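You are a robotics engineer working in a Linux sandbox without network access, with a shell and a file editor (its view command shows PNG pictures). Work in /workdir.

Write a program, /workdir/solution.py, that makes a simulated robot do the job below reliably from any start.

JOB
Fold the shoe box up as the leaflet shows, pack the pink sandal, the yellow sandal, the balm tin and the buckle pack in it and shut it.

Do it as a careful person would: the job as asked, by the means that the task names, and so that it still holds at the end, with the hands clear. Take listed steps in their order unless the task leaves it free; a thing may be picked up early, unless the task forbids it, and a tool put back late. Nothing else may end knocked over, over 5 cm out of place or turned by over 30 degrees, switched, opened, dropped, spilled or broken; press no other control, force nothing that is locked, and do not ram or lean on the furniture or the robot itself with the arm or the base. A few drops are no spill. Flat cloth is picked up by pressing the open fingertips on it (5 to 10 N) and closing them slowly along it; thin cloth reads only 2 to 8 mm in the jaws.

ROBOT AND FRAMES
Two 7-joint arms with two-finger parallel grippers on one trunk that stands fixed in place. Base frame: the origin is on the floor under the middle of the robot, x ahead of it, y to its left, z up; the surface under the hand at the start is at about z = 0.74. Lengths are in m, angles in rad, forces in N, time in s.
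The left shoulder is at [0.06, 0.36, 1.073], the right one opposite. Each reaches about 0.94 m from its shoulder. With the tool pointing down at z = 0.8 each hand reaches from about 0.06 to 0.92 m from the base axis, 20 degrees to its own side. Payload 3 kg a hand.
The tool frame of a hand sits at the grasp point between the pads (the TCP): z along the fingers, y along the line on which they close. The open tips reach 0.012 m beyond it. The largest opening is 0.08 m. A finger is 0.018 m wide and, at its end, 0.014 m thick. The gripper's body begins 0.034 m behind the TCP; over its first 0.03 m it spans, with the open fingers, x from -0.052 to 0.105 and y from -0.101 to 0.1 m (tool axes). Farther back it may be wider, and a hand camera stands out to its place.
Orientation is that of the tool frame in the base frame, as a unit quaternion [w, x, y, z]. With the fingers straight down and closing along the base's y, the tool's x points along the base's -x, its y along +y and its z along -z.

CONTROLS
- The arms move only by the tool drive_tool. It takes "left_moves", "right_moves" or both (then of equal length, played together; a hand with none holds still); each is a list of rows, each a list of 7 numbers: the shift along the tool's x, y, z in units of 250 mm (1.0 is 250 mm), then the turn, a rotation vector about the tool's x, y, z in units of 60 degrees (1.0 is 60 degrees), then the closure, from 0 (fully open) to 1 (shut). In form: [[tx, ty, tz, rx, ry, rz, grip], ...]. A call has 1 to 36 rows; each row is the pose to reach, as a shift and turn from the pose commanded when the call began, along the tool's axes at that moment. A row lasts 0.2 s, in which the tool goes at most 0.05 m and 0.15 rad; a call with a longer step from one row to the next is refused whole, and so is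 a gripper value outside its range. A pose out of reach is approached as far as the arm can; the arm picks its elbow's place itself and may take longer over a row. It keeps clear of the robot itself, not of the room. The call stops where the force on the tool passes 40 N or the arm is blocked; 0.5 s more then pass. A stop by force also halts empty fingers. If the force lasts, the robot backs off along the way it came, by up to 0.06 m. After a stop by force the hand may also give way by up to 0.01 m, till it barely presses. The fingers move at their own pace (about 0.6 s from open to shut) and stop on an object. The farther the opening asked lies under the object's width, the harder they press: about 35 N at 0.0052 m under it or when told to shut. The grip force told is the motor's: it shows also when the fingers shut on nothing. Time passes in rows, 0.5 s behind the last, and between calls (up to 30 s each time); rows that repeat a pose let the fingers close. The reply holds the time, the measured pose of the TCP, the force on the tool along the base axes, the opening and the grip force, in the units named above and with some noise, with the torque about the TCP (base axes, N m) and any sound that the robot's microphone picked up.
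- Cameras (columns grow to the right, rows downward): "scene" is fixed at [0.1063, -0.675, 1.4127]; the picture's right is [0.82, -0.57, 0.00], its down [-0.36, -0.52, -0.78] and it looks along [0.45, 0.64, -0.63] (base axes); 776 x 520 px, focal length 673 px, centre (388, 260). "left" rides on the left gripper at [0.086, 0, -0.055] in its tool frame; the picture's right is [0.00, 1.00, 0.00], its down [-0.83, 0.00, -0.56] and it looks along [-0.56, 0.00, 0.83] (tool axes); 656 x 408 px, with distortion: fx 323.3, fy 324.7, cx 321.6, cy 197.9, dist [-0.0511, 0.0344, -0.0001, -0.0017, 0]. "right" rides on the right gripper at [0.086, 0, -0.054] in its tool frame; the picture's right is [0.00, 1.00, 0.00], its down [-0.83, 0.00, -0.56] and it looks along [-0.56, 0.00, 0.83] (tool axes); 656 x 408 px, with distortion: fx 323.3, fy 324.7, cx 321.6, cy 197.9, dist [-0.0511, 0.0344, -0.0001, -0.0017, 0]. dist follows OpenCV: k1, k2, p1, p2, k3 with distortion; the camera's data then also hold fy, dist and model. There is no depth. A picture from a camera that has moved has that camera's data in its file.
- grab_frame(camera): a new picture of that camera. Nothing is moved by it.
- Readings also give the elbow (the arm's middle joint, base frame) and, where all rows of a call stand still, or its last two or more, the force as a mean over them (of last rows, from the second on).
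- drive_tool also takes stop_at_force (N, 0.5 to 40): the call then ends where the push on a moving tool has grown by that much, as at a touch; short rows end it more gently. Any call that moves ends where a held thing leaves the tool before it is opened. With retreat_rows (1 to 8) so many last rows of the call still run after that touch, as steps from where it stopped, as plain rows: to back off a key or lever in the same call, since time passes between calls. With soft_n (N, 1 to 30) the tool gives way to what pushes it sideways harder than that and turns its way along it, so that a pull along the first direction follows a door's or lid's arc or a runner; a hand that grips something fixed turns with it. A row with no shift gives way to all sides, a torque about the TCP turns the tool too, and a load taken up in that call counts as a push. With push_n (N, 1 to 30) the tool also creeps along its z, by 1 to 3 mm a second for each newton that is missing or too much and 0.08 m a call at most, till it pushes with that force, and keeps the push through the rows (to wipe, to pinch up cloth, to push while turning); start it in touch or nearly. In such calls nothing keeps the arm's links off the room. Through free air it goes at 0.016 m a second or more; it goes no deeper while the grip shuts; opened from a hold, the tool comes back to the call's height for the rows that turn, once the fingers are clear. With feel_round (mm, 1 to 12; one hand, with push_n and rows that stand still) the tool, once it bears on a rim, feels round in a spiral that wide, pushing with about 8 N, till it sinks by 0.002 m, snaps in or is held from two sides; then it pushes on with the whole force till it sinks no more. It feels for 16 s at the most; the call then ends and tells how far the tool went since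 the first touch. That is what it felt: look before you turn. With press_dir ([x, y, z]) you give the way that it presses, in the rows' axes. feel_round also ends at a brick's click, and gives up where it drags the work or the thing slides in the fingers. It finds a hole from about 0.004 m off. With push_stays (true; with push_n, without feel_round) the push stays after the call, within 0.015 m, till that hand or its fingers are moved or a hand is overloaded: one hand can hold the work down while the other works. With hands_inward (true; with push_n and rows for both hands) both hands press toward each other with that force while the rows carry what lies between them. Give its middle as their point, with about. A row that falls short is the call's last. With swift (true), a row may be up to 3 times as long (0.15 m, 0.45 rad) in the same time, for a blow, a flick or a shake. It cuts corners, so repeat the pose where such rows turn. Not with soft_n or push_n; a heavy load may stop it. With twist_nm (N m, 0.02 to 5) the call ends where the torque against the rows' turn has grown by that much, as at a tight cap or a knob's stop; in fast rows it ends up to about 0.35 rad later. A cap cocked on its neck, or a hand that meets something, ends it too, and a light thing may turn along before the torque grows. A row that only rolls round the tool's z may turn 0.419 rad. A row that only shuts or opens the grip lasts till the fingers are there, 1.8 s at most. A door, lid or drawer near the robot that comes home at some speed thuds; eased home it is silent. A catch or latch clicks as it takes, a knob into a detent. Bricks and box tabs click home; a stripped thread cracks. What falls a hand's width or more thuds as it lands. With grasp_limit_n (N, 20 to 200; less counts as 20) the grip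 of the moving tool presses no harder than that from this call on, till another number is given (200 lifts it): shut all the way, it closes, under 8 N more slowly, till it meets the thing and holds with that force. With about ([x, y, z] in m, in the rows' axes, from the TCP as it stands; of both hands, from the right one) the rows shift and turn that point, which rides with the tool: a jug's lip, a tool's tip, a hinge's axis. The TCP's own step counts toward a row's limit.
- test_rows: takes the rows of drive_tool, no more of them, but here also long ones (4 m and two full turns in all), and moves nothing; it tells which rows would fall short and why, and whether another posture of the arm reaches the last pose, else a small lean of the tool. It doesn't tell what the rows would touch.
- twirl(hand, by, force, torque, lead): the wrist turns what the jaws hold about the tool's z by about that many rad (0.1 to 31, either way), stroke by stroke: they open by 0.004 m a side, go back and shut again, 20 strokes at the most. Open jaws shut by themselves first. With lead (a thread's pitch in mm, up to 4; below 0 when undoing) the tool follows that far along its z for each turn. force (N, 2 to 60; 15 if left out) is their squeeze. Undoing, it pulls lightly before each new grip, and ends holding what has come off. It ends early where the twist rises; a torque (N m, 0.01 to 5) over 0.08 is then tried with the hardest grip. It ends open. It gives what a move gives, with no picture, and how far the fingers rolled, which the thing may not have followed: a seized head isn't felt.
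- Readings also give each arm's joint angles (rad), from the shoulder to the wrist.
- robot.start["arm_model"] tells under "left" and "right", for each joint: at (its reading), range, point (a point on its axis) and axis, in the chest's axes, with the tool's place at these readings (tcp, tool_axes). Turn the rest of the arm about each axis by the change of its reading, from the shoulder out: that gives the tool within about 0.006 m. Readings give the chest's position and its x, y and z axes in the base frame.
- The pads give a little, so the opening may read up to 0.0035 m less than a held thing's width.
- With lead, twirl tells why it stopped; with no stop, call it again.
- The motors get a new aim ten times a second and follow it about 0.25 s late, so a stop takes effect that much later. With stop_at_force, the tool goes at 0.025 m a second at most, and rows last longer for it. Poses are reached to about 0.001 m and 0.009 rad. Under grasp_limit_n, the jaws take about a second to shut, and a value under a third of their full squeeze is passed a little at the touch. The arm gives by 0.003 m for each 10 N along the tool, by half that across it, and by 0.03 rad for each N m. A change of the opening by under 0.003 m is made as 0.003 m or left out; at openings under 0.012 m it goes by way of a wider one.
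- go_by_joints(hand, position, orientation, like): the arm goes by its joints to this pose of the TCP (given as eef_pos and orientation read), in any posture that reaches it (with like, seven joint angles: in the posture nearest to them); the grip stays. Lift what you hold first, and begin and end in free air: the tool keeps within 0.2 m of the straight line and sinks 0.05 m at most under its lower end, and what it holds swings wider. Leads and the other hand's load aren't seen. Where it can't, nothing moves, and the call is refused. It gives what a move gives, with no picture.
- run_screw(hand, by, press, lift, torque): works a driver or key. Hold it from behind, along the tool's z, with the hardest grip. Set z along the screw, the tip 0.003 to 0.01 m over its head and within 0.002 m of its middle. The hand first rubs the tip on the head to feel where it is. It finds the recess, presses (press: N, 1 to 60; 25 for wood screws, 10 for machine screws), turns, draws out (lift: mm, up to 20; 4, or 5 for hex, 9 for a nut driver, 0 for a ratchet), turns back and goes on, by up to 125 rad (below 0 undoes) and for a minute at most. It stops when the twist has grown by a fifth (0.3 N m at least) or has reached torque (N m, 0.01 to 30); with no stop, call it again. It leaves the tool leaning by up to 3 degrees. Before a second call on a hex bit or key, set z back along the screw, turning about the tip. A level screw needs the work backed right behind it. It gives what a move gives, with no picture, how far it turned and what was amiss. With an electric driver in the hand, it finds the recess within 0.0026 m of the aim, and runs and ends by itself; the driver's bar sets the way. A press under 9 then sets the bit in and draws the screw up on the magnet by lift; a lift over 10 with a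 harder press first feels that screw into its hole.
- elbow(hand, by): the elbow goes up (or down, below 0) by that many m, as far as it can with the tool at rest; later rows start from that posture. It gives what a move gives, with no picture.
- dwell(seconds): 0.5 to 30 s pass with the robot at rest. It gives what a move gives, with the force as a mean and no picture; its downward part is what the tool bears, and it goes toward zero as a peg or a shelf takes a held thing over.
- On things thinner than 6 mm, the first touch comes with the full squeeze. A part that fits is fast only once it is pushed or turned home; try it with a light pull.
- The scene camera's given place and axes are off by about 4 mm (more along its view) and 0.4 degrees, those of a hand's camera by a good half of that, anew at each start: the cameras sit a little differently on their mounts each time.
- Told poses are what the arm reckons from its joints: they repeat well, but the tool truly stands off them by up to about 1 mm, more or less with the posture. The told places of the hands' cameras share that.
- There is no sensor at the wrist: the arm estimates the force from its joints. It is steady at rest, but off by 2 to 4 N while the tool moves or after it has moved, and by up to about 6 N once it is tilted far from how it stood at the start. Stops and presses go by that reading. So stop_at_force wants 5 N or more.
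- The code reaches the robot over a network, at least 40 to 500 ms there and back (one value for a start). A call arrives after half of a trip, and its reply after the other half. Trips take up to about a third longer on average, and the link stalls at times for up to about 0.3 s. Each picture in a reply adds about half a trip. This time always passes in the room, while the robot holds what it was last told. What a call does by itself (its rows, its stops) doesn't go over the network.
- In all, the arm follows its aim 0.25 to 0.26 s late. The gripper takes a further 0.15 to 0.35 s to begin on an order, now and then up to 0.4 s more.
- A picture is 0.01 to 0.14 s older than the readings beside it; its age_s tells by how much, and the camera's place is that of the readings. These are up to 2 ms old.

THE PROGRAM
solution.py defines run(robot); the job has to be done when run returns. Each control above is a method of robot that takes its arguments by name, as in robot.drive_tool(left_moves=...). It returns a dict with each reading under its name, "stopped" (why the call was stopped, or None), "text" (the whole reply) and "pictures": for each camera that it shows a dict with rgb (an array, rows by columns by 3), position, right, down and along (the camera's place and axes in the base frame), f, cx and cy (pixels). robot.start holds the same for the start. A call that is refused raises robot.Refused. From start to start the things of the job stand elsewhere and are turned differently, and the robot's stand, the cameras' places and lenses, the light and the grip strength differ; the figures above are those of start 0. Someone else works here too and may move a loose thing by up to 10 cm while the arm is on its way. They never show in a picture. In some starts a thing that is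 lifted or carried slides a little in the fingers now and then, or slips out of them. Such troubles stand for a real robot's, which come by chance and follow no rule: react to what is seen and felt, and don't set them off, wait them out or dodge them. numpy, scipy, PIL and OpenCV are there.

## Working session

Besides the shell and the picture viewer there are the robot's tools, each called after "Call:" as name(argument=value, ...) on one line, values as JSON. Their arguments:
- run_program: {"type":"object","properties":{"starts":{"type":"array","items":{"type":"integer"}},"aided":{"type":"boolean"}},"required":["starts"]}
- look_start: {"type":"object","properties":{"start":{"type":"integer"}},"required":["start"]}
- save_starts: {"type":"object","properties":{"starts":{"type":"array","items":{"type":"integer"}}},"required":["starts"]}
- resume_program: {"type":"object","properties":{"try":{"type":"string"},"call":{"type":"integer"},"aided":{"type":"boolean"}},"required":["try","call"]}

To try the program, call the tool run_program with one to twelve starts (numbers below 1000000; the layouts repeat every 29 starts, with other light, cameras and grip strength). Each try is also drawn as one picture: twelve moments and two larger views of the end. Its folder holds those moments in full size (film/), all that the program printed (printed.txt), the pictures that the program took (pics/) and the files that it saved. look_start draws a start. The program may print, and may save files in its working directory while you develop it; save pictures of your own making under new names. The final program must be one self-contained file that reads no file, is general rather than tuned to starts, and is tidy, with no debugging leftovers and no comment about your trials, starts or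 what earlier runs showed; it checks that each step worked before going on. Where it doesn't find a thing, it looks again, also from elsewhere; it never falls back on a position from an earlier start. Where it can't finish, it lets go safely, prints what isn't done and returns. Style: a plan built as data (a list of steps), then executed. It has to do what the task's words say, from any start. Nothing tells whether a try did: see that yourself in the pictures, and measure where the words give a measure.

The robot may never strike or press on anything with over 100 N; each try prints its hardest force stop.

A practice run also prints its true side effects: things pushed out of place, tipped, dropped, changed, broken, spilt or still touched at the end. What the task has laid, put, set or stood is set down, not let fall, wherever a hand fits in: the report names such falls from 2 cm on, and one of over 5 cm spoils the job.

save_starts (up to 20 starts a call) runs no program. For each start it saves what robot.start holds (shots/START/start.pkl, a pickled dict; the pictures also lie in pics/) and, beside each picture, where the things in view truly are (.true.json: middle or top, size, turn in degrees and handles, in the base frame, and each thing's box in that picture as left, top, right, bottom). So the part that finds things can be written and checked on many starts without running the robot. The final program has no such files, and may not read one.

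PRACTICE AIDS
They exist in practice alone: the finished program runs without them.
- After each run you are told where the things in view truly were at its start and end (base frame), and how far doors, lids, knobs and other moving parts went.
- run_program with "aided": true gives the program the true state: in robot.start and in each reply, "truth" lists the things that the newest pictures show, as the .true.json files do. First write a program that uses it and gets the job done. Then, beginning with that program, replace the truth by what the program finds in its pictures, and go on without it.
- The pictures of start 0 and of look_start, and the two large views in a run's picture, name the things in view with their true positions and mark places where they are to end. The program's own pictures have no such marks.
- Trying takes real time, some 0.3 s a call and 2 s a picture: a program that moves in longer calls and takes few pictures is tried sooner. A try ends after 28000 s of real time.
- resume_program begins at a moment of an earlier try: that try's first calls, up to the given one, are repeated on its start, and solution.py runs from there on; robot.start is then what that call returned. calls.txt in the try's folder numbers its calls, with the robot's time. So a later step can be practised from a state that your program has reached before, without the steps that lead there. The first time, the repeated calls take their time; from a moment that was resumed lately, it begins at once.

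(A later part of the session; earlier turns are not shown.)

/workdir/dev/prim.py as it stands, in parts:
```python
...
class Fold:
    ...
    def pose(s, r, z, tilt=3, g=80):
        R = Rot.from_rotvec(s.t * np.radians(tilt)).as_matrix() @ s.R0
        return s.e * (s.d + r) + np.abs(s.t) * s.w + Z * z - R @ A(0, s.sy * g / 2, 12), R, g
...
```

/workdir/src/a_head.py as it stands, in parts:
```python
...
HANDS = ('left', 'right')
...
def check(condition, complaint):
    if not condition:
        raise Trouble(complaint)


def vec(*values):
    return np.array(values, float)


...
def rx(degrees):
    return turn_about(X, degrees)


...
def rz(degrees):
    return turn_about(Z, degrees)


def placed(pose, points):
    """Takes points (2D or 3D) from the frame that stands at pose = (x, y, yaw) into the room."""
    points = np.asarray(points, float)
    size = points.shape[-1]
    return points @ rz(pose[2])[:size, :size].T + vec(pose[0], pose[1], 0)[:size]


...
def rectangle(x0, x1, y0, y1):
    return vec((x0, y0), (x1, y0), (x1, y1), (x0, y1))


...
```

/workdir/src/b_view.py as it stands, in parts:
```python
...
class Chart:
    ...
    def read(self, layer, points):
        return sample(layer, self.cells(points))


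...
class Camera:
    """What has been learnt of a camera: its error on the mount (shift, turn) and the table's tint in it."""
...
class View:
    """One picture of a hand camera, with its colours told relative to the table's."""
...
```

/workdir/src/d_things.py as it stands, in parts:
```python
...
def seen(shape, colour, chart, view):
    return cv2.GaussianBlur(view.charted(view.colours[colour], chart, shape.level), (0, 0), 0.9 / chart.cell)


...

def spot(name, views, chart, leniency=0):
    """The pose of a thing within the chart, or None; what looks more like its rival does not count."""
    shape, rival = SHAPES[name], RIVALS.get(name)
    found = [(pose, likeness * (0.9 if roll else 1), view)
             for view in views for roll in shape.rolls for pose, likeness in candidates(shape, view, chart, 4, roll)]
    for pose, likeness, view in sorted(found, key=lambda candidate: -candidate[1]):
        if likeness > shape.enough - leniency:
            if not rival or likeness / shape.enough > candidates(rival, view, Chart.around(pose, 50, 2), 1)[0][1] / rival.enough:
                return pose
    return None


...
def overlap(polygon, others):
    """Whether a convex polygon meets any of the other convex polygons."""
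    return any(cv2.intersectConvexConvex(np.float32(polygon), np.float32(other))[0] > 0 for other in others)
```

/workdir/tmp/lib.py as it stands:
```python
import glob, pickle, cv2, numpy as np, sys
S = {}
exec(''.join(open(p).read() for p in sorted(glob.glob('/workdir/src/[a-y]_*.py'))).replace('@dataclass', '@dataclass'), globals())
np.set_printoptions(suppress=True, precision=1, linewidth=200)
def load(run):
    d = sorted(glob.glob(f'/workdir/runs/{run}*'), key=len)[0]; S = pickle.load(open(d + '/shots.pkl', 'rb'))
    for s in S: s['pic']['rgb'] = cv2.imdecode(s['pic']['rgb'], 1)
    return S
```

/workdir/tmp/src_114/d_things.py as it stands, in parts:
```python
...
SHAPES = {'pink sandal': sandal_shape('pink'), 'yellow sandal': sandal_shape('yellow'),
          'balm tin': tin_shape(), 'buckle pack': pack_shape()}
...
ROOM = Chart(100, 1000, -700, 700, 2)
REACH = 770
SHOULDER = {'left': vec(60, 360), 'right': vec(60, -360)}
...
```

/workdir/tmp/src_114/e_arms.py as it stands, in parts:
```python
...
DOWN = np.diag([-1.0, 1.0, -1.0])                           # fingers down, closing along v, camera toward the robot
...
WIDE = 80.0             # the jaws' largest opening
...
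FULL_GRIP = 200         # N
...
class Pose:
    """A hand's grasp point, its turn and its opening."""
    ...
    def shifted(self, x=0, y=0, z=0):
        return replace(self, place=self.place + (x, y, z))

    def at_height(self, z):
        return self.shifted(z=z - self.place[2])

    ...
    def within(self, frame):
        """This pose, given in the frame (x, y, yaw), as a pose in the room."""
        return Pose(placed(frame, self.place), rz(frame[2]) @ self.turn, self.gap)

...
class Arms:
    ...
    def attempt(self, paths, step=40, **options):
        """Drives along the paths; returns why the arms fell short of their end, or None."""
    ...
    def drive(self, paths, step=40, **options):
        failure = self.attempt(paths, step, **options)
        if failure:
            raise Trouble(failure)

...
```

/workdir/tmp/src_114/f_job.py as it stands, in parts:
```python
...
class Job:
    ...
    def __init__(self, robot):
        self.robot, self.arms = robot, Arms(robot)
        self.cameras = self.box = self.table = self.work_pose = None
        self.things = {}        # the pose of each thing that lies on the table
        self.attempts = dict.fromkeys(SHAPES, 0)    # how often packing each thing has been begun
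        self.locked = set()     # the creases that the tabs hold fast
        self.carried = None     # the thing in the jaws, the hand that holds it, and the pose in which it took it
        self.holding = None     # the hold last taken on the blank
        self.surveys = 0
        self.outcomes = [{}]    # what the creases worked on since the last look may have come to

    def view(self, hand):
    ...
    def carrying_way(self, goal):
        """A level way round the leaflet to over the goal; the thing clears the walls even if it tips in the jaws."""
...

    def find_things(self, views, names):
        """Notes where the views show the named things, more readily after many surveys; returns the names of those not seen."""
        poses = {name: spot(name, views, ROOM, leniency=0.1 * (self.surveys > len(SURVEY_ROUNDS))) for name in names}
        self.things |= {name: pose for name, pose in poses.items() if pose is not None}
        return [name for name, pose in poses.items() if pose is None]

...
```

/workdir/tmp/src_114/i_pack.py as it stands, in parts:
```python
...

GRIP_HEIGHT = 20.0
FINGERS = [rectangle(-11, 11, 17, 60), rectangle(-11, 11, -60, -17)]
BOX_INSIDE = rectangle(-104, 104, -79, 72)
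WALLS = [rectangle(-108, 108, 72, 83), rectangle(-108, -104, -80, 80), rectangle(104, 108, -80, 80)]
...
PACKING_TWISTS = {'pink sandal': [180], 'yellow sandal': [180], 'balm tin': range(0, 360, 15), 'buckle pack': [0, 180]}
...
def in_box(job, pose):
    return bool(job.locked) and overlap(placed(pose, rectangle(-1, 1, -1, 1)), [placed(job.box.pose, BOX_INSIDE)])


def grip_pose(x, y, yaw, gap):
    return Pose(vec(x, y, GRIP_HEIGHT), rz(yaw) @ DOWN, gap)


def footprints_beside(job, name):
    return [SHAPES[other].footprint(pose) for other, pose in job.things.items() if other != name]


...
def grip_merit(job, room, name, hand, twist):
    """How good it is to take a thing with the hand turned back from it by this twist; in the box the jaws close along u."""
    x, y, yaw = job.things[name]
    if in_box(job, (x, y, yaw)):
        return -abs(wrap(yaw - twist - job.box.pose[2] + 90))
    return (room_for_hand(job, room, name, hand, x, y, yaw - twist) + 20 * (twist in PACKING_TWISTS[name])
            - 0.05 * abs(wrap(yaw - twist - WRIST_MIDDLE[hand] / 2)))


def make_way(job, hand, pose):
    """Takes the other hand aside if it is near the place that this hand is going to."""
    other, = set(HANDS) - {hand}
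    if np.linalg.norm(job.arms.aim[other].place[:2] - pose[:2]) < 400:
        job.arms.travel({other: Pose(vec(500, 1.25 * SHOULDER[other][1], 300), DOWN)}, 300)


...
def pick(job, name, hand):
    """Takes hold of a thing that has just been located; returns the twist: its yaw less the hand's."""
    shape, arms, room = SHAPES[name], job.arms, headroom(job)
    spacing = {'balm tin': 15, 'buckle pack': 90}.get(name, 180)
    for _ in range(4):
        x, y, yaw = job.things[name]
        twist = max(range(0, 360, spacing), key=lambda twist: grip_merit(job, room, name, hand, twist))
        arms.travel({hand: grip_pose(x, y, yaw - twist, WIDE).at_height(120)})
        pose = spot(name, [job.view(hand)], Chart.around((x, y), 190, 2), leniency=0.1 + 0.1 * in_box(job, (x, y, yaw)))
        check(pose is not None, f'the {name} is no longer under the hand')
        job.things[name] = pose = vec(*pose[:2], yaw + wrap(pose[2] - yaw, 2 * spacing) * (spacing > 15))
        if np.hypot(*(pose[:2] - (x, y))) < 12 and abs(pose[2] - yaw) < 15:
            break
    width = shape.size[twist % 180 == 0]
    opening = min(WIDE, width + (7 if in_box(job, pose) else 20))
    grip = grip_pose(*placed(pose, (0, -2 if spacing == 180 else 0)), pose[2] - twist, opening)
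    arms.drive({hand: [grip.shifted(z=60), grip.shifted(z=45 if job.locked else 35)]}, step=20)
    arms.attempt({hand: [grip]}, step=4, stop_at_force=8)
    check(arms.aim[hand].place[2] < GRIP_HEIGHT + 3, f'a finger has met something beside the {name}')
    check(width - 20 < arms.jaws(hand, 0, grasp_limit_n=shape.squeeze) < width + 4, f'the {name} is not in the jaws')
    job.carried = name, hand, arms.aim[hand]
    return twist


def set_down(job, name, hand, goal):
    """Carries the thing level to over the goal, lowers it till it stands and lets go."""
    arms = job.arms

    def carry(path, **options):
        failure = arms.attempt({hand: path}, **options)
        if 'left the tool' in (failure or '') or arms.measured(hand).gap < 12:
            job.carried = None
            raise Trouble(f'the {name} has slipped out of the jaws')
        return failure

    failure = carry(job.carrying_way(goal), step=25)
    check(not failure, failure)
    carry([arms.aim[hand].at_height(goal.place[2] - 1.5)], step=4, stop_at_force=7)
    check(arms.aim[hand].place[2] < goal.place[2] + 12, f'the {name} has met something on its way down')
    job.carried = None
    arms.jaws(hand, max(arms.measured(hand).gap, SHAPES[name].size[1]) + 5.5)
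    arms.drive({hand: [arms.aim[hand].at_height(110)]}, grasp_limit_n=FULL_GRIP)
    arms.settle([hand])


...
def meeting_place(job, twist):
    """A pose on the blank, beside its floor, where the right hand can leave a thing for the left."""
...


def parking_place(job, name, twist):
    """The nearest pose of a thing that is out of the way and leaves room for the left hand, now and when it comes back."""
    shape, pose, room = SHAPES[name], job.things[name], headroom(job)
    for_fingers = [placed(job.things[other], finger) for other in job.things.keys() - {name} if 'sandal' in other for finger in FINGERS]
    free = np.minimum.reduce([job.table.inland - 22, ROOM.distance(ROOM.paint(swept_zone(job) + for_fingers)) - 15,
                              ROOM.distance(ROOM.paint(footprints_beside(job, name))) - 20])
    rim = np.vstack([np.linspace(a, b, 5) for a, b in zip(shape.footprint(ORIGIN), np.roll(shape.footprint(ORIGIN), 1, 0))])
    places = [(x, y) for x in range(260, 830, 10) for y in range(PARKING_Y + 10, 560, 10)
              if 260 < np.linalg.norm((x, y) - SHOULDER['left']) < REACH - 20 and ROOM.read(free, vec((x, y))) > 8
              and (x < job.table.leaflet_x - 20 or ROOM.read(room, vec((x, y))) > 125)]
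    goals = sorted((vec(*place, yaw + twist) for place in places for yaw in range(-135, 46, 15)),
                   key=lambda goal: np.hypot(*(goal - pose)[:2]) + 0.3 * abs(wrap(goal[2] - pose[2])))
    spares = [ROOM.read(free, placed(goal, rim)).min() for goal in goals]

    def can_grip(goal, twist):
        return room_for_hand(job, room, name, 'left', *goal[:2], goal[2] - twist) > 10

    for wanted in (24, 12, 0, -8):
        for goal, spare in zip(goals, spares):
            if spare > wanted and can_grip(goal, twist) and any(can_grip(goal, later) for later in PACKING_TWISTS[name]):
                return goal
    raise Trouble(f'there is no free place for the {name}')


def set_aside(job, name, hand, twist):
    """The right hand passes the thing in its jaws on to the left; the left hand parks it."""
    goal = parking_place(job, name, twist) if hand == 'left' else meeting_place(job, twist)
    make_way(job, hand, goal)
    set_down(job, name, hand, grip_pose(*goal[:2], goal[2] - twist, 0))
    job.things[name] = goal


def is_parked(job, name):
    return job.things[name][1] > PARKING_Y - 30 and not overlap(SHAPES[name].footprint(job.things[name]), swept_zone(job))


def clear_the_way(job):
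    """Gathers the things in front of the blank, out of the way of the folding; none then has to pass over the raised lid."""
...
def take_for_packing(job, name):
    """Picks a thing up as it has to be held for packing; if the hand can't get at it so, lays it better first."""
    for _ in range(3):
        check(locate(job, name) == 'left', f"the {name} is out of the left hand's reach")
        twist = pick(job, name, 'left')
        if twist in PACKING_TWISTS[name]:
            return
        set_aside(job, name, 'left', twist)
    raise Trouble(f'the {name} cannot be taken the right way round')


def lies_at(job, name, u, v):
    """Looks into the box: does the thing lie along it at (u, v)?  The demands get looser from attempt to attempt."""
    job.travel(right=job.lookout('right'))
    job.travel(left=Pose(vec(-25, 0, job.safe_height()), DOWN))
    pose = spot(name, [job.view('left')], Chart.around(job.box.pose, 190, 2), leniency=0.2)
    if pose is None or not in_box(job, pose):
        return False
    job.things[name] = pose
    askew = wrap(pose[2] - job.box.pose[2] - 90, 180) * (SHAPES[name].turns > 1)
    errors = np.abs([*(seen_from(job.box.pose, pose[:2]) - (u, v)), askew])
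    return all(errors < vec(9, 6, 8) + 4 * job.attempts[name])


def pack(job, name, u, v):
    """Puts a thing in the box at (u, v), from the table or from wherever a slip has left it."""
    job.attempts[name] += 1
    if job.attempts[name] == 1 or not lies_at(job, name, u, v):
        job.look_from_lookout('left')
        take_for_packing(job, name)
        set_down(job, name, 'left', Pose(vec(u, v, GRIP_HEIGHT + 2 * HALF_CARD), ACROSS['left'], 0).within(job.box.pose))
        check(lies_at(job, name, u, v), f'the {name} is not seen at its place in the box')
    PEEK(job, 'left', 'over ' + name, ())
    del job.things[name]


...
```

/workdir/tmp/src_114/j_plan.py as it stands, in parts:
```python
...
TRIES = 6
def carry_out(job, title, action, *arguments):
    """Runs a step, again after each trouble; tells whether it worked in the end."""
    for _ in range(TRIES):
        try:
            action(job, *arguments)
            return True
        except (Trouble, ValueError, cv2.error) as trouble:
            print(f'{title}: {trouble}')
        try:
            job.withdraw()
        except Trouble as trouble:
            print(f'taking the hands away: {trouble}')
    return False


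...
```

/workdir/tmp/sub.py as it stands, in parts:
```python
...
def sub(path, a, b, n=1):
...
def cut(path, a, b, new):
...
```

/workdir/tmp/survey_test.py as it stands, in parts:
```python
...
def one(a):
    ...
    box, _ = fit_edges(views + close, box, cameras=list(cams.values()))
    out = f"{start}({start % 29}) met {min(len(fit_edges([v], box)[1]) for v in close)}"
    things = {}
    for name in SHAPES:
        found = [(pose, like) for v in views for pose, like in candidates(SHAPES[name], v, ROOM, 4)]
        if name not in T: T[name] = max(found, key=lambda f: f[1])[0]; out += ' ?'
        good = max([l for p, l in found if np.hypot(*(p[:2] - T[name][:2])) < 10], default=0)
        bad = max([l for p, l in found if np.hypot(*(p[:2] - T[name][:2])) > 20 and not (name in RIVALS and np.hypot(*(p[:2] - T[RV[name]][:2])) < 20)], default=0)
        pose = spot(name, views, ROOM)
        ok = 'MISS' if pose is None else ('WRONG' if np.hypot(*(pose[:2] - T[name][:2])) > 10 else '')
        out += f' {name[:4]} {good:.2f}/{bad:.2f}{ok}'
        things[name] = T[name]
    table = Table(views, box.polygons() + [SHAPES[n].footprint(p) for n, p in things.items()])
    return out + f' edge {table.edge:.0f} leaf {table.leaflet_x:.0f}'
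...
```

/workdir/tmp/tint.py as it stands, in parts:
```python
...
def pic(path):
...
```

```bash
cd /workdir/tmp && python3 - <<'E'
from sub import *
# failures and leniency
sub('f_job', "        self.attempts = dict.fromkeys(SHAPES, 0)    # how often packing each thing has been begun\n", "")
sub('f_job', "        self.surveys = 0\n", "        self.surveys = 0\n        self.failures = 0       # how often the present step has failed\n")
cut('f_job', "    def find_things(self, views, names):", "        self.things |=", '''    def spot(self, name, views, chart, leniency=0):
        """Where the views show a thing, or None; the more often the step has failed, the less likeness is asked for."""
        return best_find(name, views, chart, min(0.25, leniency + 0.05 * self.failures))

    def find_things(self, views, names):
        """Notes where the views show the named things; returns the names of those not seen."""
        poses = {name: self.spot(name, views, ROOM) for name in names}
''')
sub('d_things', "def spot(name, views, chart, leniency=0):", "def best_find(name, views, chart, leniency):")
sub('j_plan', "    for _ in range(TRIES):\n        try:\n", "    for failures in range(TRIES):\n        job.failures = failures\n        try:\n")
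sub('i_pack', "pose = spot(name,", "pose = job.spot(name,", 0)
# four-part poses
sub('i_pack', "    x, y, yaw = job.things[name]\n    if in_box", "    x, y, yaw, _ = job.things[name]\n    if in_box")
sub('i_pack', "        x, y, yaw = job.things[name]\n        twist", "        x, y, yaw, _ = job.things[name]\n        twist")
sub('i_pack', "* (spacing > 15))\n", "* (spacing > 15), pose[3])\n")
cut('i_pack', "    width = shape.size[twist % 180 == 0]", "    check(width - 20", '''    width, height = (shape.size[2], TOPPLED_GRIP_HEIGHT) if pose[3] else (shape.size[twist % 180 == 0], GRIP_HEIGHT)
    opening = min(WIDE, width + (7 if in_box(job, pose) else 20))
    grip = grip_pose(*placed(pose, (0, -2 if spacing == 180 else 0)), pose[2] - twist, opening).at_height(height)
    arms.drive({hand: [grip.shifted(z=60), grip.shifted(z=45 if job.locked else 35)]}, step=20)
    arms.attempt({hand: [grip]}, step=4, stop_at_force=8)
    check(arms.aim[hand].place[2] < height + 3, f'a finger has met something beside the {name}')
''')
sub('i_pack', "GRIP_HEIGHT = 20.0\n", "GRIP_HEIGHT = 20.0\nTOPPLED_GRIP_HEIGHT = 30.0\n")
sub('i_pack', "    failure = carry(job.carrying_way(goal), step=25)\n", "    way = job.carrying_way(goal)\n    failure = carry([*way, replace(way[-1], turn=goal.turn)], step=25)\n")
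sub('i_pack', "    arms.drive({hand: [arms.aim[hand].at_height(110)]}, grasp_limit_n=FULL_GRIP)\n", "    arms.drive({hand: [arms.aim[hand].shifted(*-90 * goal.turn[:, 2])]}, grasp_limit_n=FULL_GRIP)\n")
sub('i_pack', "key=lambda goal: np.hypot(*(goal - pose)[:2])", "key=lambda goal: np.hypot(*(goal[:2] - pose[:2]))")
sub('i_pack', '''def parking_place(job, name, twist):''', '''def can_lean(job, room, name, goal):
    """Whether the left hand has room to lean toward the sole of a sandal that it holds on its side at this pose."""
    to_sole = np.sign(job.things[name][3])
    obstacles = footprints_beside(job, name) + [placed(job.box.pose, wall) for wall in WALLS if job.locked]
    wrist = placed(goal, (0, 100 * to_sole))
    return (not overlap(placed(goal, rectangle(-50, 50, -60, 125) * to_sole), obstacles) and ROOM.read(room, wrist[None])[0] > 110
            and 320 < np.linalg.norm(wrist - SHOULDER['left']) < REACH - 100)


def parking_place(job, name, twist):''')
sub('i_pack', '''            if spare > wanted and can_grip(goal, twist) and any(can_grip(goal, later) for later in PACKING_TWISTS[name]):
                return goal''', '''            if (spare > wanted and can_grip(goal, twist) and any(can_grip(goal, later) for later in PACKING_TWISTS[name])
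                    and (not pose[3] or can_lean(job, room, name, goal))):
                return goal''')
cut('i_pack', "def set_aside(job", "def is_parked", '''def set_aside(job, name, hand, twist):
    """The right hand passes the thing in its jaws on to the left; the left hand parks it.

    A sandal that has fallen on its side is set down leaning toward its sole, so that it tips upright."""
    goal = parking_place(job, name, twist) if hand == 'left' else meeting_place(job, twist)
    to_sole = np.sign(job.things[name][3])
    release = Pose(vec(0, -20 * to_sole, 37 if to_sole else GRIP_HEIGHT), rx(-33 * to_sole) @ rz(-twist) @ DOWN, 0)
    make_way(job, hand, goal)
    set_down(job, name, hand, release.within(goal))
    job.things[name] = vec(*goal, 0)


''')
sub('i_pack', '''    """Picks a thing up as it has to be held for packing; if the hand can't get at it so, lays it better first."""''',
 '''    """Picks a thing up as it has to be held for packing; if it does not lie so that this can be done, lays it better first."""''')
sub('i_pack', "        if twist in PACKING_TWISTS[name]:\n", "        if twist in PACKING_TWISTS[name] and not job.things[name][3]:\n")
sub('i_pack', '''"""Looks into the box: does the thing lie along it at (u, v)?  The demands get looser from attempt to attempt."""''', '''"""Looks into the box: does the thing lie upright and along it at (u, v)?  The demands get looser with each failure."""''')
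sub('i_pack', "    return all(errors < vec(9, 6, 8) + 4 * job.attempts[name])", "    return not pose[3] and all(errors < vec(13, 10, 12) + 4 * job.failures)")
sub('i_pack', "    job.attempts[name] += 1\n    if job.attempts[name] == 1 or not lies_at", "    if not job.failures or not lies_at")
E
cd .. && ./build.py final && python3 tmp/unused.py; grep -n "job.things\|\.things\[" src/g_fold.py src/h_lid.py src/c_box.py; ls runs/118_start152; sed -n 540,566p runs/118_start152/calls.txt | cut -c1-150; cat runs/118_start152/printed.txt
```

```text
unused def run
1899 lines; longest 137
calls.txt
film
film.png
pics
printed.txt
solution.py
540 1132.8 s grab_frame
541 1134.5 s drive_tool
542 1137.6 s drive_tool
543 1139.3 s drive_tool
544 1141.2 s drive_tool
545 1142.5 s drive_tool
546 1145.7 s drive_tool
547 1147.0 s drive_tool
548 1150.2 s drive_tool
549 1150.3 s grab_frame
550 1154.0 s drive_tool
551 1154.1 s grab_frame
552 1157.9 s drive_tool
553 1158.1 s grab_frame
554 1160.0 s drive_tool
555 1163.8 s drive_tool
556 1163.9 s grab_frame
557 1164.1 s grab_frame
558 1166.7 s drive_tool
559 1166.8 s grab_frame
560 1167.0 s grab_frame
561 1170.4 s drive_tool
562 1170.6 s grab_frame
563 1170.8 s grab_frame
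564 1173.5 s drive_tool
565 1173.6 s grab_frame
566 1173.9 s grab_frame
pack the yellow sandal: the yellow sandal is not in the jaws
pack the yellow sandal: the yellow sandal has slipped out of the jaws
pack the yellow sandal: the yellow sandal is not found
pack the yellow sandal: the yellow sandal is not found
pack the yellow sandal: the yellow sandal is not found
pack the yellow sandal: the yellow sandal is not found
Not done: pack the yellow sandal; make room between the sandals; pack the balm tin; pack the buckle pack; shut the lid
```

```bash
cd /workdir && for n in 7 36 65 94 123; do ls -d runs/*_start$n 2>/dev/null | while read d; do [ -f $d/states.pkl ] && python3 -c "
import pickle,sys
s=pickle.load(open('$d/states.pkl','rb'))['states']; print('$d', max(s) if s else None)"; done; done; ls runs/118_start152/pics | awk -F_ '$1>=515 && $1<=556' | grep png; cd tmp; python3 - <<'E'
from tint import *
for n in ('549_left',):
    p = pic('/workdir/runs/118_start152/pics/'+n+'.png'); print(p['position'], p['right'], p['down'], p['along'])
E
```

```text
runs/082_start7 2
runs/089_start36 26
runs/105_start36 27
516_right.png
524_right.png
528_right.png
544_left.pngTraceback (most recent call last):
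  File "<stdin>", line 3, in <module>
  File "/workdir/tmp/tint.py", line 5, in pic
    d = json.load(open(path[:-4] + '.json')); d['rgb'] = np.array(Image.open(path).convert('RGB')); return d
                  ~~~~^^^^^^^^^^^^^^^^^^^^^
FileNotFoundError: [Errno 2] No such file or directory: '/workdir/runs/118_start152/pics/549_left.json'
```

```bash
cd /workdir/tmp; python3 - <<'E'
from tint import *
for f in sorted(glob.glob('/workdir/runs/118_start152/pics/*.png')):
    n = int(os.path.basename(f)[:3])
    if 500 < n < 625:
        p = json.load(open(f[:-4] + '.json')); print(os.path.basename(f), np.array(p['position']) * 1000, np.array(p['right']))
s = pickle.load(open('/workdir/runs/105_start36/states.pkl', 'rb'))['states'][23]
print(s['box'], s['rest'], s['cams'])
E
grep grab ../runs/118_start152/calls.txt | awk '$1>455 && $1<560' | tr '\n' ';'
```

```text
502_right.png [ 648.1 -285.6  945.5] [-1.    -0.02  -0.001]
512_right.png [ 648.3 -285.4  945.4] [-1.    -0.023 -0.002]
516_right.png [ 648.2 -285.3  945.4] [-1.    -0.022 -0.002]
524_right.png [ 647.9 -285.2  944.9] [-1.    -0.02  -0.003]
528_right.png [ 647.8 -285.3  944.8] [-1.    -0.019 -0.003]
544_left.png [ 638.7  326.2 1034.7] [1.    0.015 0.003]
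557_left.png [ 637.1  326.6 1016.4] [1.    0.018 0.002]
562_left.png [472.8 461.7 995.5] [-0.001  1.     0.004]
564_left.png [499.3 398.1 915.4] [-0.724  0.69   0.001]
577_left.png [ 531.2   78.7 1012.6] [-0.02   1.     0.004]
579_left.png [ 637.7  326.6 1012.6] [1.    0.02  0.001]
581_left.png [633.5 508.  995.8] [0.001 1.    0.002]
583_left.png [632.1 508.4 914.4] [0.002 1.    0.002]
591_left.png [ 530.6   79.7 1010.2] [-0.016  1.     0.003]
593_left.png [ 638.   327.4 1011. ] [ 1.     0.019 -0.001]
595_left.png [634.8 508.2 995.1] [0.003 1.    0.001]
597_left.png [719.5 491.5 915.7] [-0.022  1.     0.   ]
606_left.png [ 532.2   79.6 1008. ] [-0.021  1.    -0.001]
608_left.png [ 637.9  327.4 1007.7] [ 1.     0.021 -0.003]
611_left.png [673.5 486.1 995.1] [0.    1.    0.002]
614_left.png [ 381.8  148.8 1235.2] [-0.002  1.     0.001]
615_right.png [ 379.7 -151.1 1234.8] [0.001 1.    0.004]
617_left.png [ 485.2  379.5 1188.6] [-0.001  1.     0.002]
618_right.png [ 485.6 -380.1 1188.7] [ 0.001  1.    -0.001]
620_left.png [ 318.   379.4 1160.5] [-0.     1.    -0.001]
621_right.png [ 316.8 -380.8 1160.9] [ 0.001  1.    -0.001]
623_left.png [ 574.9  239.4 1144.6] [-0.003  1.     0.002]
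624_right.png [ 572.8 -240.4 1145. ] [-0.004  1.     0.003]
(array([650.227,  82.977,  -0.394]), {'floor': 0.0, 'front wall': 89.5, 'wall top': 90, 'inner wall': 90, 'back wall': np.float64(38.787521062779135), 'lid': np.float64(2.776846765388857), 'flap': np.float64(51.73290222204491), 'far side': 90, 'far front ear': 90, 'far back ear': np.float64(92.50685638861005), 'far wing': np.float64(100.7034419859645), 'near side': 90, 'near front ear': 90, 'near back ear': np.float64(93.87548852561758), 'near wing': np.float64(98.84274822743971)}) {'work_pose': array([634.,  80.,   0.]), 'things': {'yellow sandal': array([718.725, 508.225, 180.   ]), 'balm tin': array([728.775, 418.775,   0.   ]), 'buckle pack': array([798.975, 330.975, 136.5  ])}, 'attempts': {'pink sandal': 2, 'yellow sandal': 0, 'balm tin': 0, 'buckle pack': 0}, 'locked': {'inner wall', 'far side', 'far front ear', 'near side', 'wall top', 'front wall', 'near front ear'}, 'carried': None, 'surveys': 1, 'outcomes': [{}]} {'left': (array([ 2.614, -1.077, -2.023,  0.106, -0.193,  0.195]), array([ 0.06 , -0.136], dtype=float32)), 'right': (array([0.639, 1.932, 0.21 , 0.05 , 0.023, 0.176]), array([ 0.093, -0.153], dtype=float32))}
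458 949.6 s grab_frame;462 954.9 s grab_frame;470 973.3 s grab_frame;474 978.0 s grab_frame;489 1025.7 s grab_frame;501 1052.1 s grab_frame;506 1063.8 s grab_frame;508 1066.8 s grab_frame;520 1096.8 s grab_frame;522 1100.5 s grab_frame;524 1104.5 s grab_frame;526 1106.6 s grab_frame;534 1122.7 s grab_frame;536 1126.5 s grab_frame;538 1130.6 s grab_frame;540 1132.8 s grab_frame;549 1150.3 s grab_frame;551 1154.1 s grab_frame;553 1158.1 s grab_frame;556 1163.9 s grab_frame;557 1164.1 s grab_frame;559 1166.8 s grab_frame;
```

```bash
cd /workdir/tmp; python3 - <<'E'
from tint import *
s = pickle.load(open('/workdir/runs/105_start36/states.pkl', 'rb'))['states'][23]
s['n'] = 547; s['clock'] = 1147.0; s['box'] = (vec(643.1, 81.4, 1.2), s['box'][1]); s['aim'] = {}
cams = {}
for h in HANDS:
    f = [p for p in sorted(glob.glob(f'/workdir/runs/118_start152/pics/*_{h}.png')) if '000_' not in p][0]
    c = Camera(np.zeros(6)); View(c, pic(f)); cams[h] = (c.mount, c.tint)
s['cams'] = cams; r = s['rest']; del r['attempts']; r['things'] = {k: vec(*v, 0) for k, v in r['things'].items()}
os.makedirs('/workdir/runs/f152', exist_ok=True); open('/workdir/runs/f152/log.txt', 'w')
pickle.dump(dict(states={23: s}), open('/workdir/runs/f152/states.pkl', 'wb'))
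E
cd .. && ./build.py from=f152:23 peek=1
```

```text
resume f152 call 547
```

Call:
resume_program(try="118_start152", call=547, aided=true)

```text
start 152: the program ran to its end; ended at 1198 s after 31 calls; force stops 1, the hardest at 40 N; side effects: none; picture: runs/119_start152/film.png
truly, at the start (base frame, m): shoe box middle [0.63, 0.145, 0.741], turned -170.0 degrees; pink sandal middle [0.557, 0.462, 0.76], turned -135.0 degrees; shoe box inside top [0.63, 0.143, 0.743], turned -170.0 degrees; yellow sandal middle [0.753, -0.349, 0.76], turned -165.0 degrees; balm tin middle [0.729, 0.418, 0.75], turned -124.0 degrees; buckle pack middle [0.609, -0.254, 0.751], turned 69.0 degrees; shoe box right front ear middle [0.482, 0.227, 0.741], turned to -0.0 degrees (shut 90.0, open 0.0); shoe box inner wall middle [0.601, 0.304, 0.741], turned to -0.0 degrees (shut 90.0, open 0.0); shoe box wall top middle [0.606, 0.277, 0.741], turned to -0.0 degrees (shut 90.0, open 0.0); shoe box front wall middle [0.611, 0.249, 0.741], turned to -0.0 degrees (shut 90.0, open 0.0); shoe box right lid wing middle [0.548, -0.084, 0.741], turned to 0.0 degrees (shut 90.0, open 0.0); shoe box right side middle [0.501, 0.121, 0.741], turned to 0.0 degrees (shut 90.0, open 0.0); shoe box lid middle [0.667, -0.059, 0.741], turned to 0.0 degrees (shut 90.0, open 0.0); shoe box lid flap middle [0.684, -0.154, 0.741], turned to 0.0 degrees (shut 90.0, open 0.0); shoe box right back ear middle [0.52, 0.017, 0.741], turned to 0.0 degrees (shut 90.0, open 0.0); shoe box back wall middle [0.649, 0.04, 0.741], turned to -0.0 degrees (shut 90.0, open 0.0)
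truly, at the end (base frame, m): shoe box middle [0.642, 0.081, 0.741], turned -179.0 degrees; pink sandal middle [0.691, 0.078, 0.763], turned 93.0 degrees; yellow sandal middle [0.518, 0.474, 0.76], turned 95.0 degrees; balm tin middle [0.729, 0.418, 0.75], turned -124.0 degrees; buckle pack middle [0.799, 0.333, 0.751], turned -45.0 degrees; shoe box lid flap middle [0.646, -0.126, 0.916], turned to 47.6 degrees (shut 90.0, open 0.0); shoe box lid middle [0.646, -0.083, 0.836], turned to 9.4 degrees (shut 90.0, open 0.0); shoe box right lid wing middle [0.545, -0.072, 0.85], turned to 96.4 degrees (shut 90.0, open 0.0); shoe box back wall middle [0.644, -0.018, 0.758], turned to 43.1 degrees (shut 90.0, open 0.0); shoe box right back ear middle [0.565, 0.002, 0.765], turned to 90.3 degrees (shut 90.0, open 0.0); shoe box wall top middle [0.641, 0.16, 0.791], turned to 89.6 degrees (shut 90.0, open 0.0); shoe box front wall middle [0.64, 0.163, 0.766], turned to 89.4 degrees (shut 90.0, open 0.0); shoe box inner wall middle [0.641, 0.156, 0.767], turned to 89.6 degrees (shut 90.0, open 0.0); lock pin middle [0.639, -0.515, 0.774], turned -90.0 degrees; shoe box right side middle [0.536, 0.079, 0.766], turned to 91.4 degrees (shut 90.0, open 0.0); lock pin middle [0.685, -0.515, 0.774], turned -90.0 degrees
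truly, parts that move: shoe box right front ear turns from 90 (shut) to 0 (open) degrees: -0 at the start, -62.5 to 143.3 on the way, 89.6 at the end; shoe box inner wall turns from 90 (shut) to 0 (open) degrees: -0 at the start, -0 to 109.3 on the way, 89.6 at the end; shoe box wall top turns from 90 (shut) to 0 (open) degrees: -0 at the start, -0.1 to 97.9 on the way, 89.6 at the end; shoe box front wall turns from 90 (shut) to 0 (open) degrees: -0 at the start, -0 to 90.5 on the way, 89.4 at the end; shoe box right lid wing turns from 90 (shut) to 0 (open) degrees: 0 at the start, 0 to 161.5 on the way, 96.4 at the end; shoe box right side turns from 90 (shut) to 0 (open) degrees: 0 at the start, 0 to 157.5 on the way, 91.4 at the end; shoe box lid turns from 90 (shut) to 0 (open) degrees: 0 at the start, -0.2 to 23.4 on the way, 9.4 at the end; shoe box lid flap turns from 90 (shut) to 0 (open) degrees: 0 at the start, 0 to 87.8 on the way, 47.6 at the end
FAILED in step 23, 12 troubles, 41s real
```

```bash
cd /workdir && cat runs/119_start152/notes.txt; cat runs/119_start152/log.txt | cut -c1-170 | head -50
```

```text
23 @547 1147s pack the yellow sandal
   549 look0 d[-3.  -3.4] 0.2 err [-1.9 -3. ] 0.4
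   ! 562 locate:1672 left hand out of reach, approached as far as the arm can: row 8 (row 8: joint 5, 6 at its end (1 is at the shoulder); short by 0.002 m and 0.052 rad)
>> pack the yellow sandal: a pose is out of reach
   ! 563 withdraw:1007 left hand out of reach, approached as far as the arm can: row 1 (row 1: joint 5, 6 at its end (1 is at the shoulder); short by 0.027 m and 0.087 rad)
>> taking the hands away: a pose is out of reach
   ! 565 lies_at:1815 left hand out of reach, approached as far as the arm can: row 1 (row 1: joint 5, 6 at its end (1 is at the shoulder); short by 0.022 m and 0.052 rad)
>> pack the yellow sandal: a pose is out of reach
   ! 566 withdraw:1007 left hand out of reach, approached as far as the arm can: row 1 (row 1: joint 5, 6 at its end (1 is at the shoulder); short by 0.021 m and 0.07 rad)
>> taking the hands away: a pose is out of reach
   ! 568 lies_at:1815 left hand out of reach, approached as far as the arm can: row 1 (row 1: joint 5, 6 at its end (1 is at the shoulder); short by 0.034 m and 0.07 rad)
>> pack the yellow sandal: a pose is out of reach
   ! 569 withdraw:1007 left hand out of reach, approached as far as the arm can: row 1 (row 1: joint 5, 6 at its end (1 is at the shoulder); short by 0.02 m and 0.07 rad)
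>> taking the hands away: a pose is out of reach
   ! 571 lies_at:1815 left hand out of reach, approached as far as the arm can: row 1 (row 1: joint 5, 6 at its end (1 is at the shoulder); short by 0.034 m and 0.087 rad)
>> pack the yellow sandal: a pose is out of reach
   ! 572 withdraw:1007 left hand out of reach, approached as far as the arm can: row 1 (row 1: joint 5, 6 at its end (1 is at the shoulder); short by 0.019 m and 0.07 rad)
>> taking the hands away: a pose is out of reach
   ! 574 lies_at:1815 left hand out of reach, approached as far as the arm can: row 1 (row 1: joint 5, 6 at its end (1 is at the shoulder); short by 0.033 m and 0.087 rad)
>> pack the yellow sandal: a pose is out of reach
   ! 575 withdraw:1007 left hand out of reach, approached as far as the arm can: row 1 (row 1: joint 5, 6 at its end (1 is at the shoulder); short by 0.018 m and 0.07 rad)
>> taking the hands away: a pose is out of reach
   ! 577 lies_at:1815 left hand out of reach, approached as far as the arm can: row 1 (row 1: joint 5, 6 at its end (1 is at the shoulder); short by 0.032 m and 0.087 rad)
>> pack the yellow sandal: a pose is out of reach
   ! 578 withdraw:1007 left hand out of reach, approached as far as the arm can: row 1 (row 1: joint 5, 6 at its end (1 is at the shoulder); short by 0.018 m and 0.07 rad)
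>> taking the hands away: a pose is out of reach
FAILED
# 23 @547 1147s pack the yellow sandal
548 1148s pack:1828 | l [0.2 159.9 214.3] F[1.3 -0.7 -0.5] g79.9 | r [-0.9 -279.4 213.4] F[0.6 2.5 2.5] g78.1 | q[-0.1 0.3 0.3 2. -0.1 0.8 -1.3] [0.2 0.3 0.1 2. -0. 0.9 -
549 pic 0 left
#    549 look0 d[-3.  -3.4] 0.2 err [-1.9 -3. ] 0.4
550 1152s locate:1672 | l [90.1 428.1 198.7] F[0.5 -1.1 0.1] g79.9 | r [0.9 -276.1 212.4] F[0.2 2.4 2. ] g78.1 | q[-0.2 0.5 -0.1 1.7 0. 1. -0.2] [0.2 0.3 0.1 2. -0. 0.9 -
551 pic 1 left
552 1155s pick:1687 | l [106.8 452.8 120.2] F[1. -0.7 -0.2] g79.9 | r [1. -276.2 212.3] F[1.2 2.2 2.6] g78.1 | q[-0.3 0.7 0. 1.6 -0. 0.9 -0.7] [0.2 0.3 0.1 2. -0. 0.9 -1.
553 pic 2 left
554 1157s pick:1696 | l [103.4 452.5 74.8] F[0.7 -1.1 1.2] g58.8 | r [0.9 -276.3 212.4] F[1. 2.2 2.5] g78.1 | q[-0.3 0.8 0. 1.6 -0. 0.8 -0.7] [0.2 0.3 0.1 2. -0. 0.9 -1.3
555 1160s pick:1697 | l [103.6 452.9 30.5] F[1.2 -0.8 1.6] g58.8 | r [0.9 -276.3 212.4] F[0.9 2.1 2.5] g78.1 | q[-0.3 0.9 0. 1.6 -0. 0.7 -0.7] [0.2 0.3 0.1 2. -0. 0.9 -1.
556 1162s pick:1699 | l [103.5 453. 30.4] F[1.3 -1. 1.6] g33.7 | r [0.9 -276.3 212.3] F[0.9 2.2 2.5] g78.1 | q[-0.3 0.9 0. 1.6 -0. 0.7 -0.7] [0.2 0.3 0.1 2. -0. 0.9 -1.3]
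557 1169s set_down:1716 | l [-91.4 394.6 132.4] F[2. -0.7 -1.9] g33.7 | r [0.6 -276. 212.5] F[0.5 2.2 3.1] g78.1 | q[-1.1 0.3 0.9 2.7 0.3 -0.4 -2.2] [0.2 0.3 0.1 2. -0. 0
558 1174s set_down:1718 | l [-90.9 393.5 37.8] F[2.1 -1.3 -1.1] g33.7 | r [0.6 -276.5 212.4] F[1.1 1.4 3.2] g78.1 | q[-0.7 0.6 0.5 2.6 0.1 -0.6 -2.1] [0.2 0.3 0.1 2. -0. 
559 1176s set_down:1721 | l [-90.9 393.6 37.9] F[2. -1.1 -0.7] g53.6 | r [0.6 -276.2 212.4] F[1.1 1.4 3.3] g78.1 | q[-0.7 0.6 0.5 2.6 0.1 -0.6 -2.1] [0.2 0.3 0.1 2. -0. 0
560 1177s set_down:1722 | l [-139.5 395.6 112.1] F[1.3 -0.4 -1.2] g53.6 | r [0.9 -276.1 212.3] F[1.4 1.5 2.2] g78.1 | q[-0.9 0.3 0.6 2.8 -0.2 -0.5 -1.9] [0.2 0.3 0.1 2. -
561 1179s locate:1672 | l [-140.2 396.2 211. ] F[2.4 0.3 -1.4] g53.6 | r [0.6 -276.2 212.5] F[-0.1 0. 2. ] g78.1 | q[-1.5 -0. 0.9 2.6 -1.8 -0.3 -0.3] [0.2 0.3 0.1 2. -0. 
562 1182s locate:1672 | l [-124.2 396.2 210.3] F[1.6 -1.2 0.3] g68.8 | r [0.8 -276.1 212.5] F[-0.4 0.6 1.2] g78.1 | q[0.5 0.3 -0.8 2.1 -2.9 -0.6 1.9] [0.2 0.3 0.1 2. -0. 
   ! left hand out of reach, approached as far as the arm can: row 8 (row 8: joint 5, 6 at its end (1 is at the shoulder); short by 0.002 m and 0.052 rad)
#    ! 562 locate:1672 left hand out of reach, approached as far as the arm can: row 8 (row 8: joint 5, 6 at its end (1 is at the shoulder); short by 0.002 m and 0.052 ra
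# >> pack the yellow sandal: a pose is out of reach
563 1183s withdraw:1007 | l [-121.4 388.6 211.7] F[0.6 -1.2 -0.3] g79.5 | r [0.7 -276.4 212.3] F[-0.8 1.1 0.9] g78.1 | q[0.5 0.3 -0.8 2.1 -2.9 -0.6 1.9] [0.2 0.3 0.1 2. -
   ! left hand out of reach, approached as far as the arm can: row 1 (row 1: joint 5, 6 at its end (1 is at the shoulder); short by 0.027 m and 0.087 rad)
#    ! 563 withdraw:1007 left hand out of reach, approached as far as the arm can: row 1 (row 1: joint 5, 6 at its end (1 is at the shoulder); short by 0.027 m and 0.087 
# >> taking the hands away: a pose is out of reach
564 1184s lies_at:1814 | l [-121.5 388.7 211.7] F[0.5 -1.1 -0.4] g79.5 | r [0.8 -279.9 209.9] F[-1.2 1.6 0.9] g78.1 | q[0.5 0.3 -0.8 2.1 -2.9 -0.6 1.9] [0.2 0.3 0.1 2. -0
565 1185s lies_at:1815 | l [-119. 377.7 212.5] F[1.9 -0.7 -0.2] g79.5 | r [0.2 -280.3 209.9] F[-1.6 1. 0.7] g78.1 | q[0.5 0.3 -0.8 2.1 -2.9 -0.6 2. ] [0.2 0.3 0.1 2. -0. 
   ! left hand out of reach, approached as far as the arm can: row 1 (row 1: joint 5, 6 at its end (1 is at the shoulder); short by 0.022 m and 0.052 rad)
#    ! 565 lies_at:1815 left hand out of reach, approached as far as the arm can: row 1 (row 1: joint 5, 6 at its end (1 is at the shoulder); short by 0.022 m and 0.052 r
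# >> pack the yellow sandal: a pose is out of reach
566 1186s withdraw:1007 | l [-115.8 369. 212.5] F[0.7 -0.9 -0.7] g79.5 | r [0.3 -280.1 209.7] F[-1. 1. 0.5] g78.1 | q[0.5 0.3 -0.8 2.1 -2.9 -0.6 2. ] [0.2 0.3 0.1 2. -0. 
   ! left hand out of reach, approached as far as the arm can: row 1 (row 1: joint 5, 6 at its end (1 is at the shoulder); short by 0.021 m and 0.07 rad)
#    ! 566 withdraw:1007 left hand out of reach, approached as far as the arm can: row 1 (row 1: joint 5, 6 at its end (1 is at the shoulder); short by 0.021 m and 0.07 r
# >> taking the hands away: a pose is out of reach
567 1187s lies_at:1814 | l [-115.8 369.2 212.5] F[0.8 -0.8 -0.7] g79.5 | r [0.3 -280.1 209.7] F[-0.9 1. 0.5] g78.1 | q[0.5 0.3 -0.8 2.1 -2.9 -0.6 2. ] [0.2 0.3 0.1 2. -0.
568 1188s lies_at:1815 | l [-114.8 365.7 211.5] F[1.8 -0.5 -0.7] g79.5 | r [0.3 -280.3 209.7] F[-0.9 1. 0.4] g78.1 | q[0.6 0.3 -0.8 2.1 -2.9 -0.6 2. ] [0.2 0.3 0.1 2. -0.
   ! left hand out of reach, approached as far as the arm can: row 1 (row 1: joint 5, 6 at its end (1 is at the shoulder); short by 0.034 m and 0.07 rad)
#    ! 568 lies_at:1815 left hand out of reach, approached as far as the arm can: row 1 (row 1: joint 5, 6 at its end (1 is at the shoulder); short by 0.034 m and 0.07 ra
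# >> pack the yellow sandal: a pose is out of reach
569 1189s withdraw:1007 | l [-110.4 356.9 211.4] F[1.6 -0.9 -0.6] g79.5 | r [0.4 -280.3 209.6] F[-1.5 1.2 0.1] g78.1 | q[0.6 0.3 -0.8 2.1 -2.9 -0.6 2. ] [0.2 0.3 0.1 2. -
   ! left hand out of reach, approached as far as the arm can: row 1 (row 1: joint 5, 6 at its end (1 is at the shoulder); short by 0.02 m and 0.07 rad)
#    ! 569 withdraw:1007 left hand out of reach, approached as far as the arm can: row 1 (row 1: joint 5, 6 at its end (1 is at the shoulder); short by 0.02 m and 0.07 ra
# >> taking the hands away: a pose is out of reach
570 1190s lies_at:1814 | l [-110.7 357.2 211.5] F[1.5 -0.8 -0.7] g79.5 | r [-0.7 -279.4 209.8] F[-1.6 1. 1.1] g78.1 | q[0.6 0.3 -0.8 2.1 -2.9 -0.6 2. ] [0.2 0.3 0.1 2. -0
571 1191s lies_at:1815 | l [-110.6 354.5 211.6] F[1.2 -1.7 -0.1] g79.5 | r [-0.7 -279.7 209.8] F[-1.7 0.9 1.1] g78.1 | q[0.6 0.3 -0.8 2.1 -2.9 -0.6 2. ] [0.2 0.3 0.1 2. -
   ! left hand out of reach, approached as far as the arm can: row 1 (row 1: joint 5, 6 at its end (1 is at the shoulder); short by 0.034 m and 0.087 rad)
#    ! 571 lies_at:1815 left hand out of reach, approached as far as the arm can: row 1 (row 1: joint 5, 6 at its end (1 is at the shoulder); short by 0.034 m and 0.087 r
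# >> pack the yellow sandal: a pose is out of reach
572 1192s withdraw:1007 | l [-106.4 345.8 211. ] F[2.1 -2.1 -0.5] g79.5 | r [-0.7 -279.7 209.8] F[-0.9 0.9 0.7] g78.1 | q[0.6 0.3 -0.8 2.1 -2.9 -0.6 2. ] [0.2 0.3 0.1 2. 
   ! left hand out of reach, approached as far as the arm can: row 1 (row 1: joint 5, 6 at its end (1 is at the shoulder); short by 0.019 m and 0.07 rad)
#    ! 572 withdraw:1007 left hand out of reach, approached as far as the arm can: row 1 (row 1: joint 5, 6 at its end (1 is at the shoulder); short by 0.019 m and 0.07 r
```

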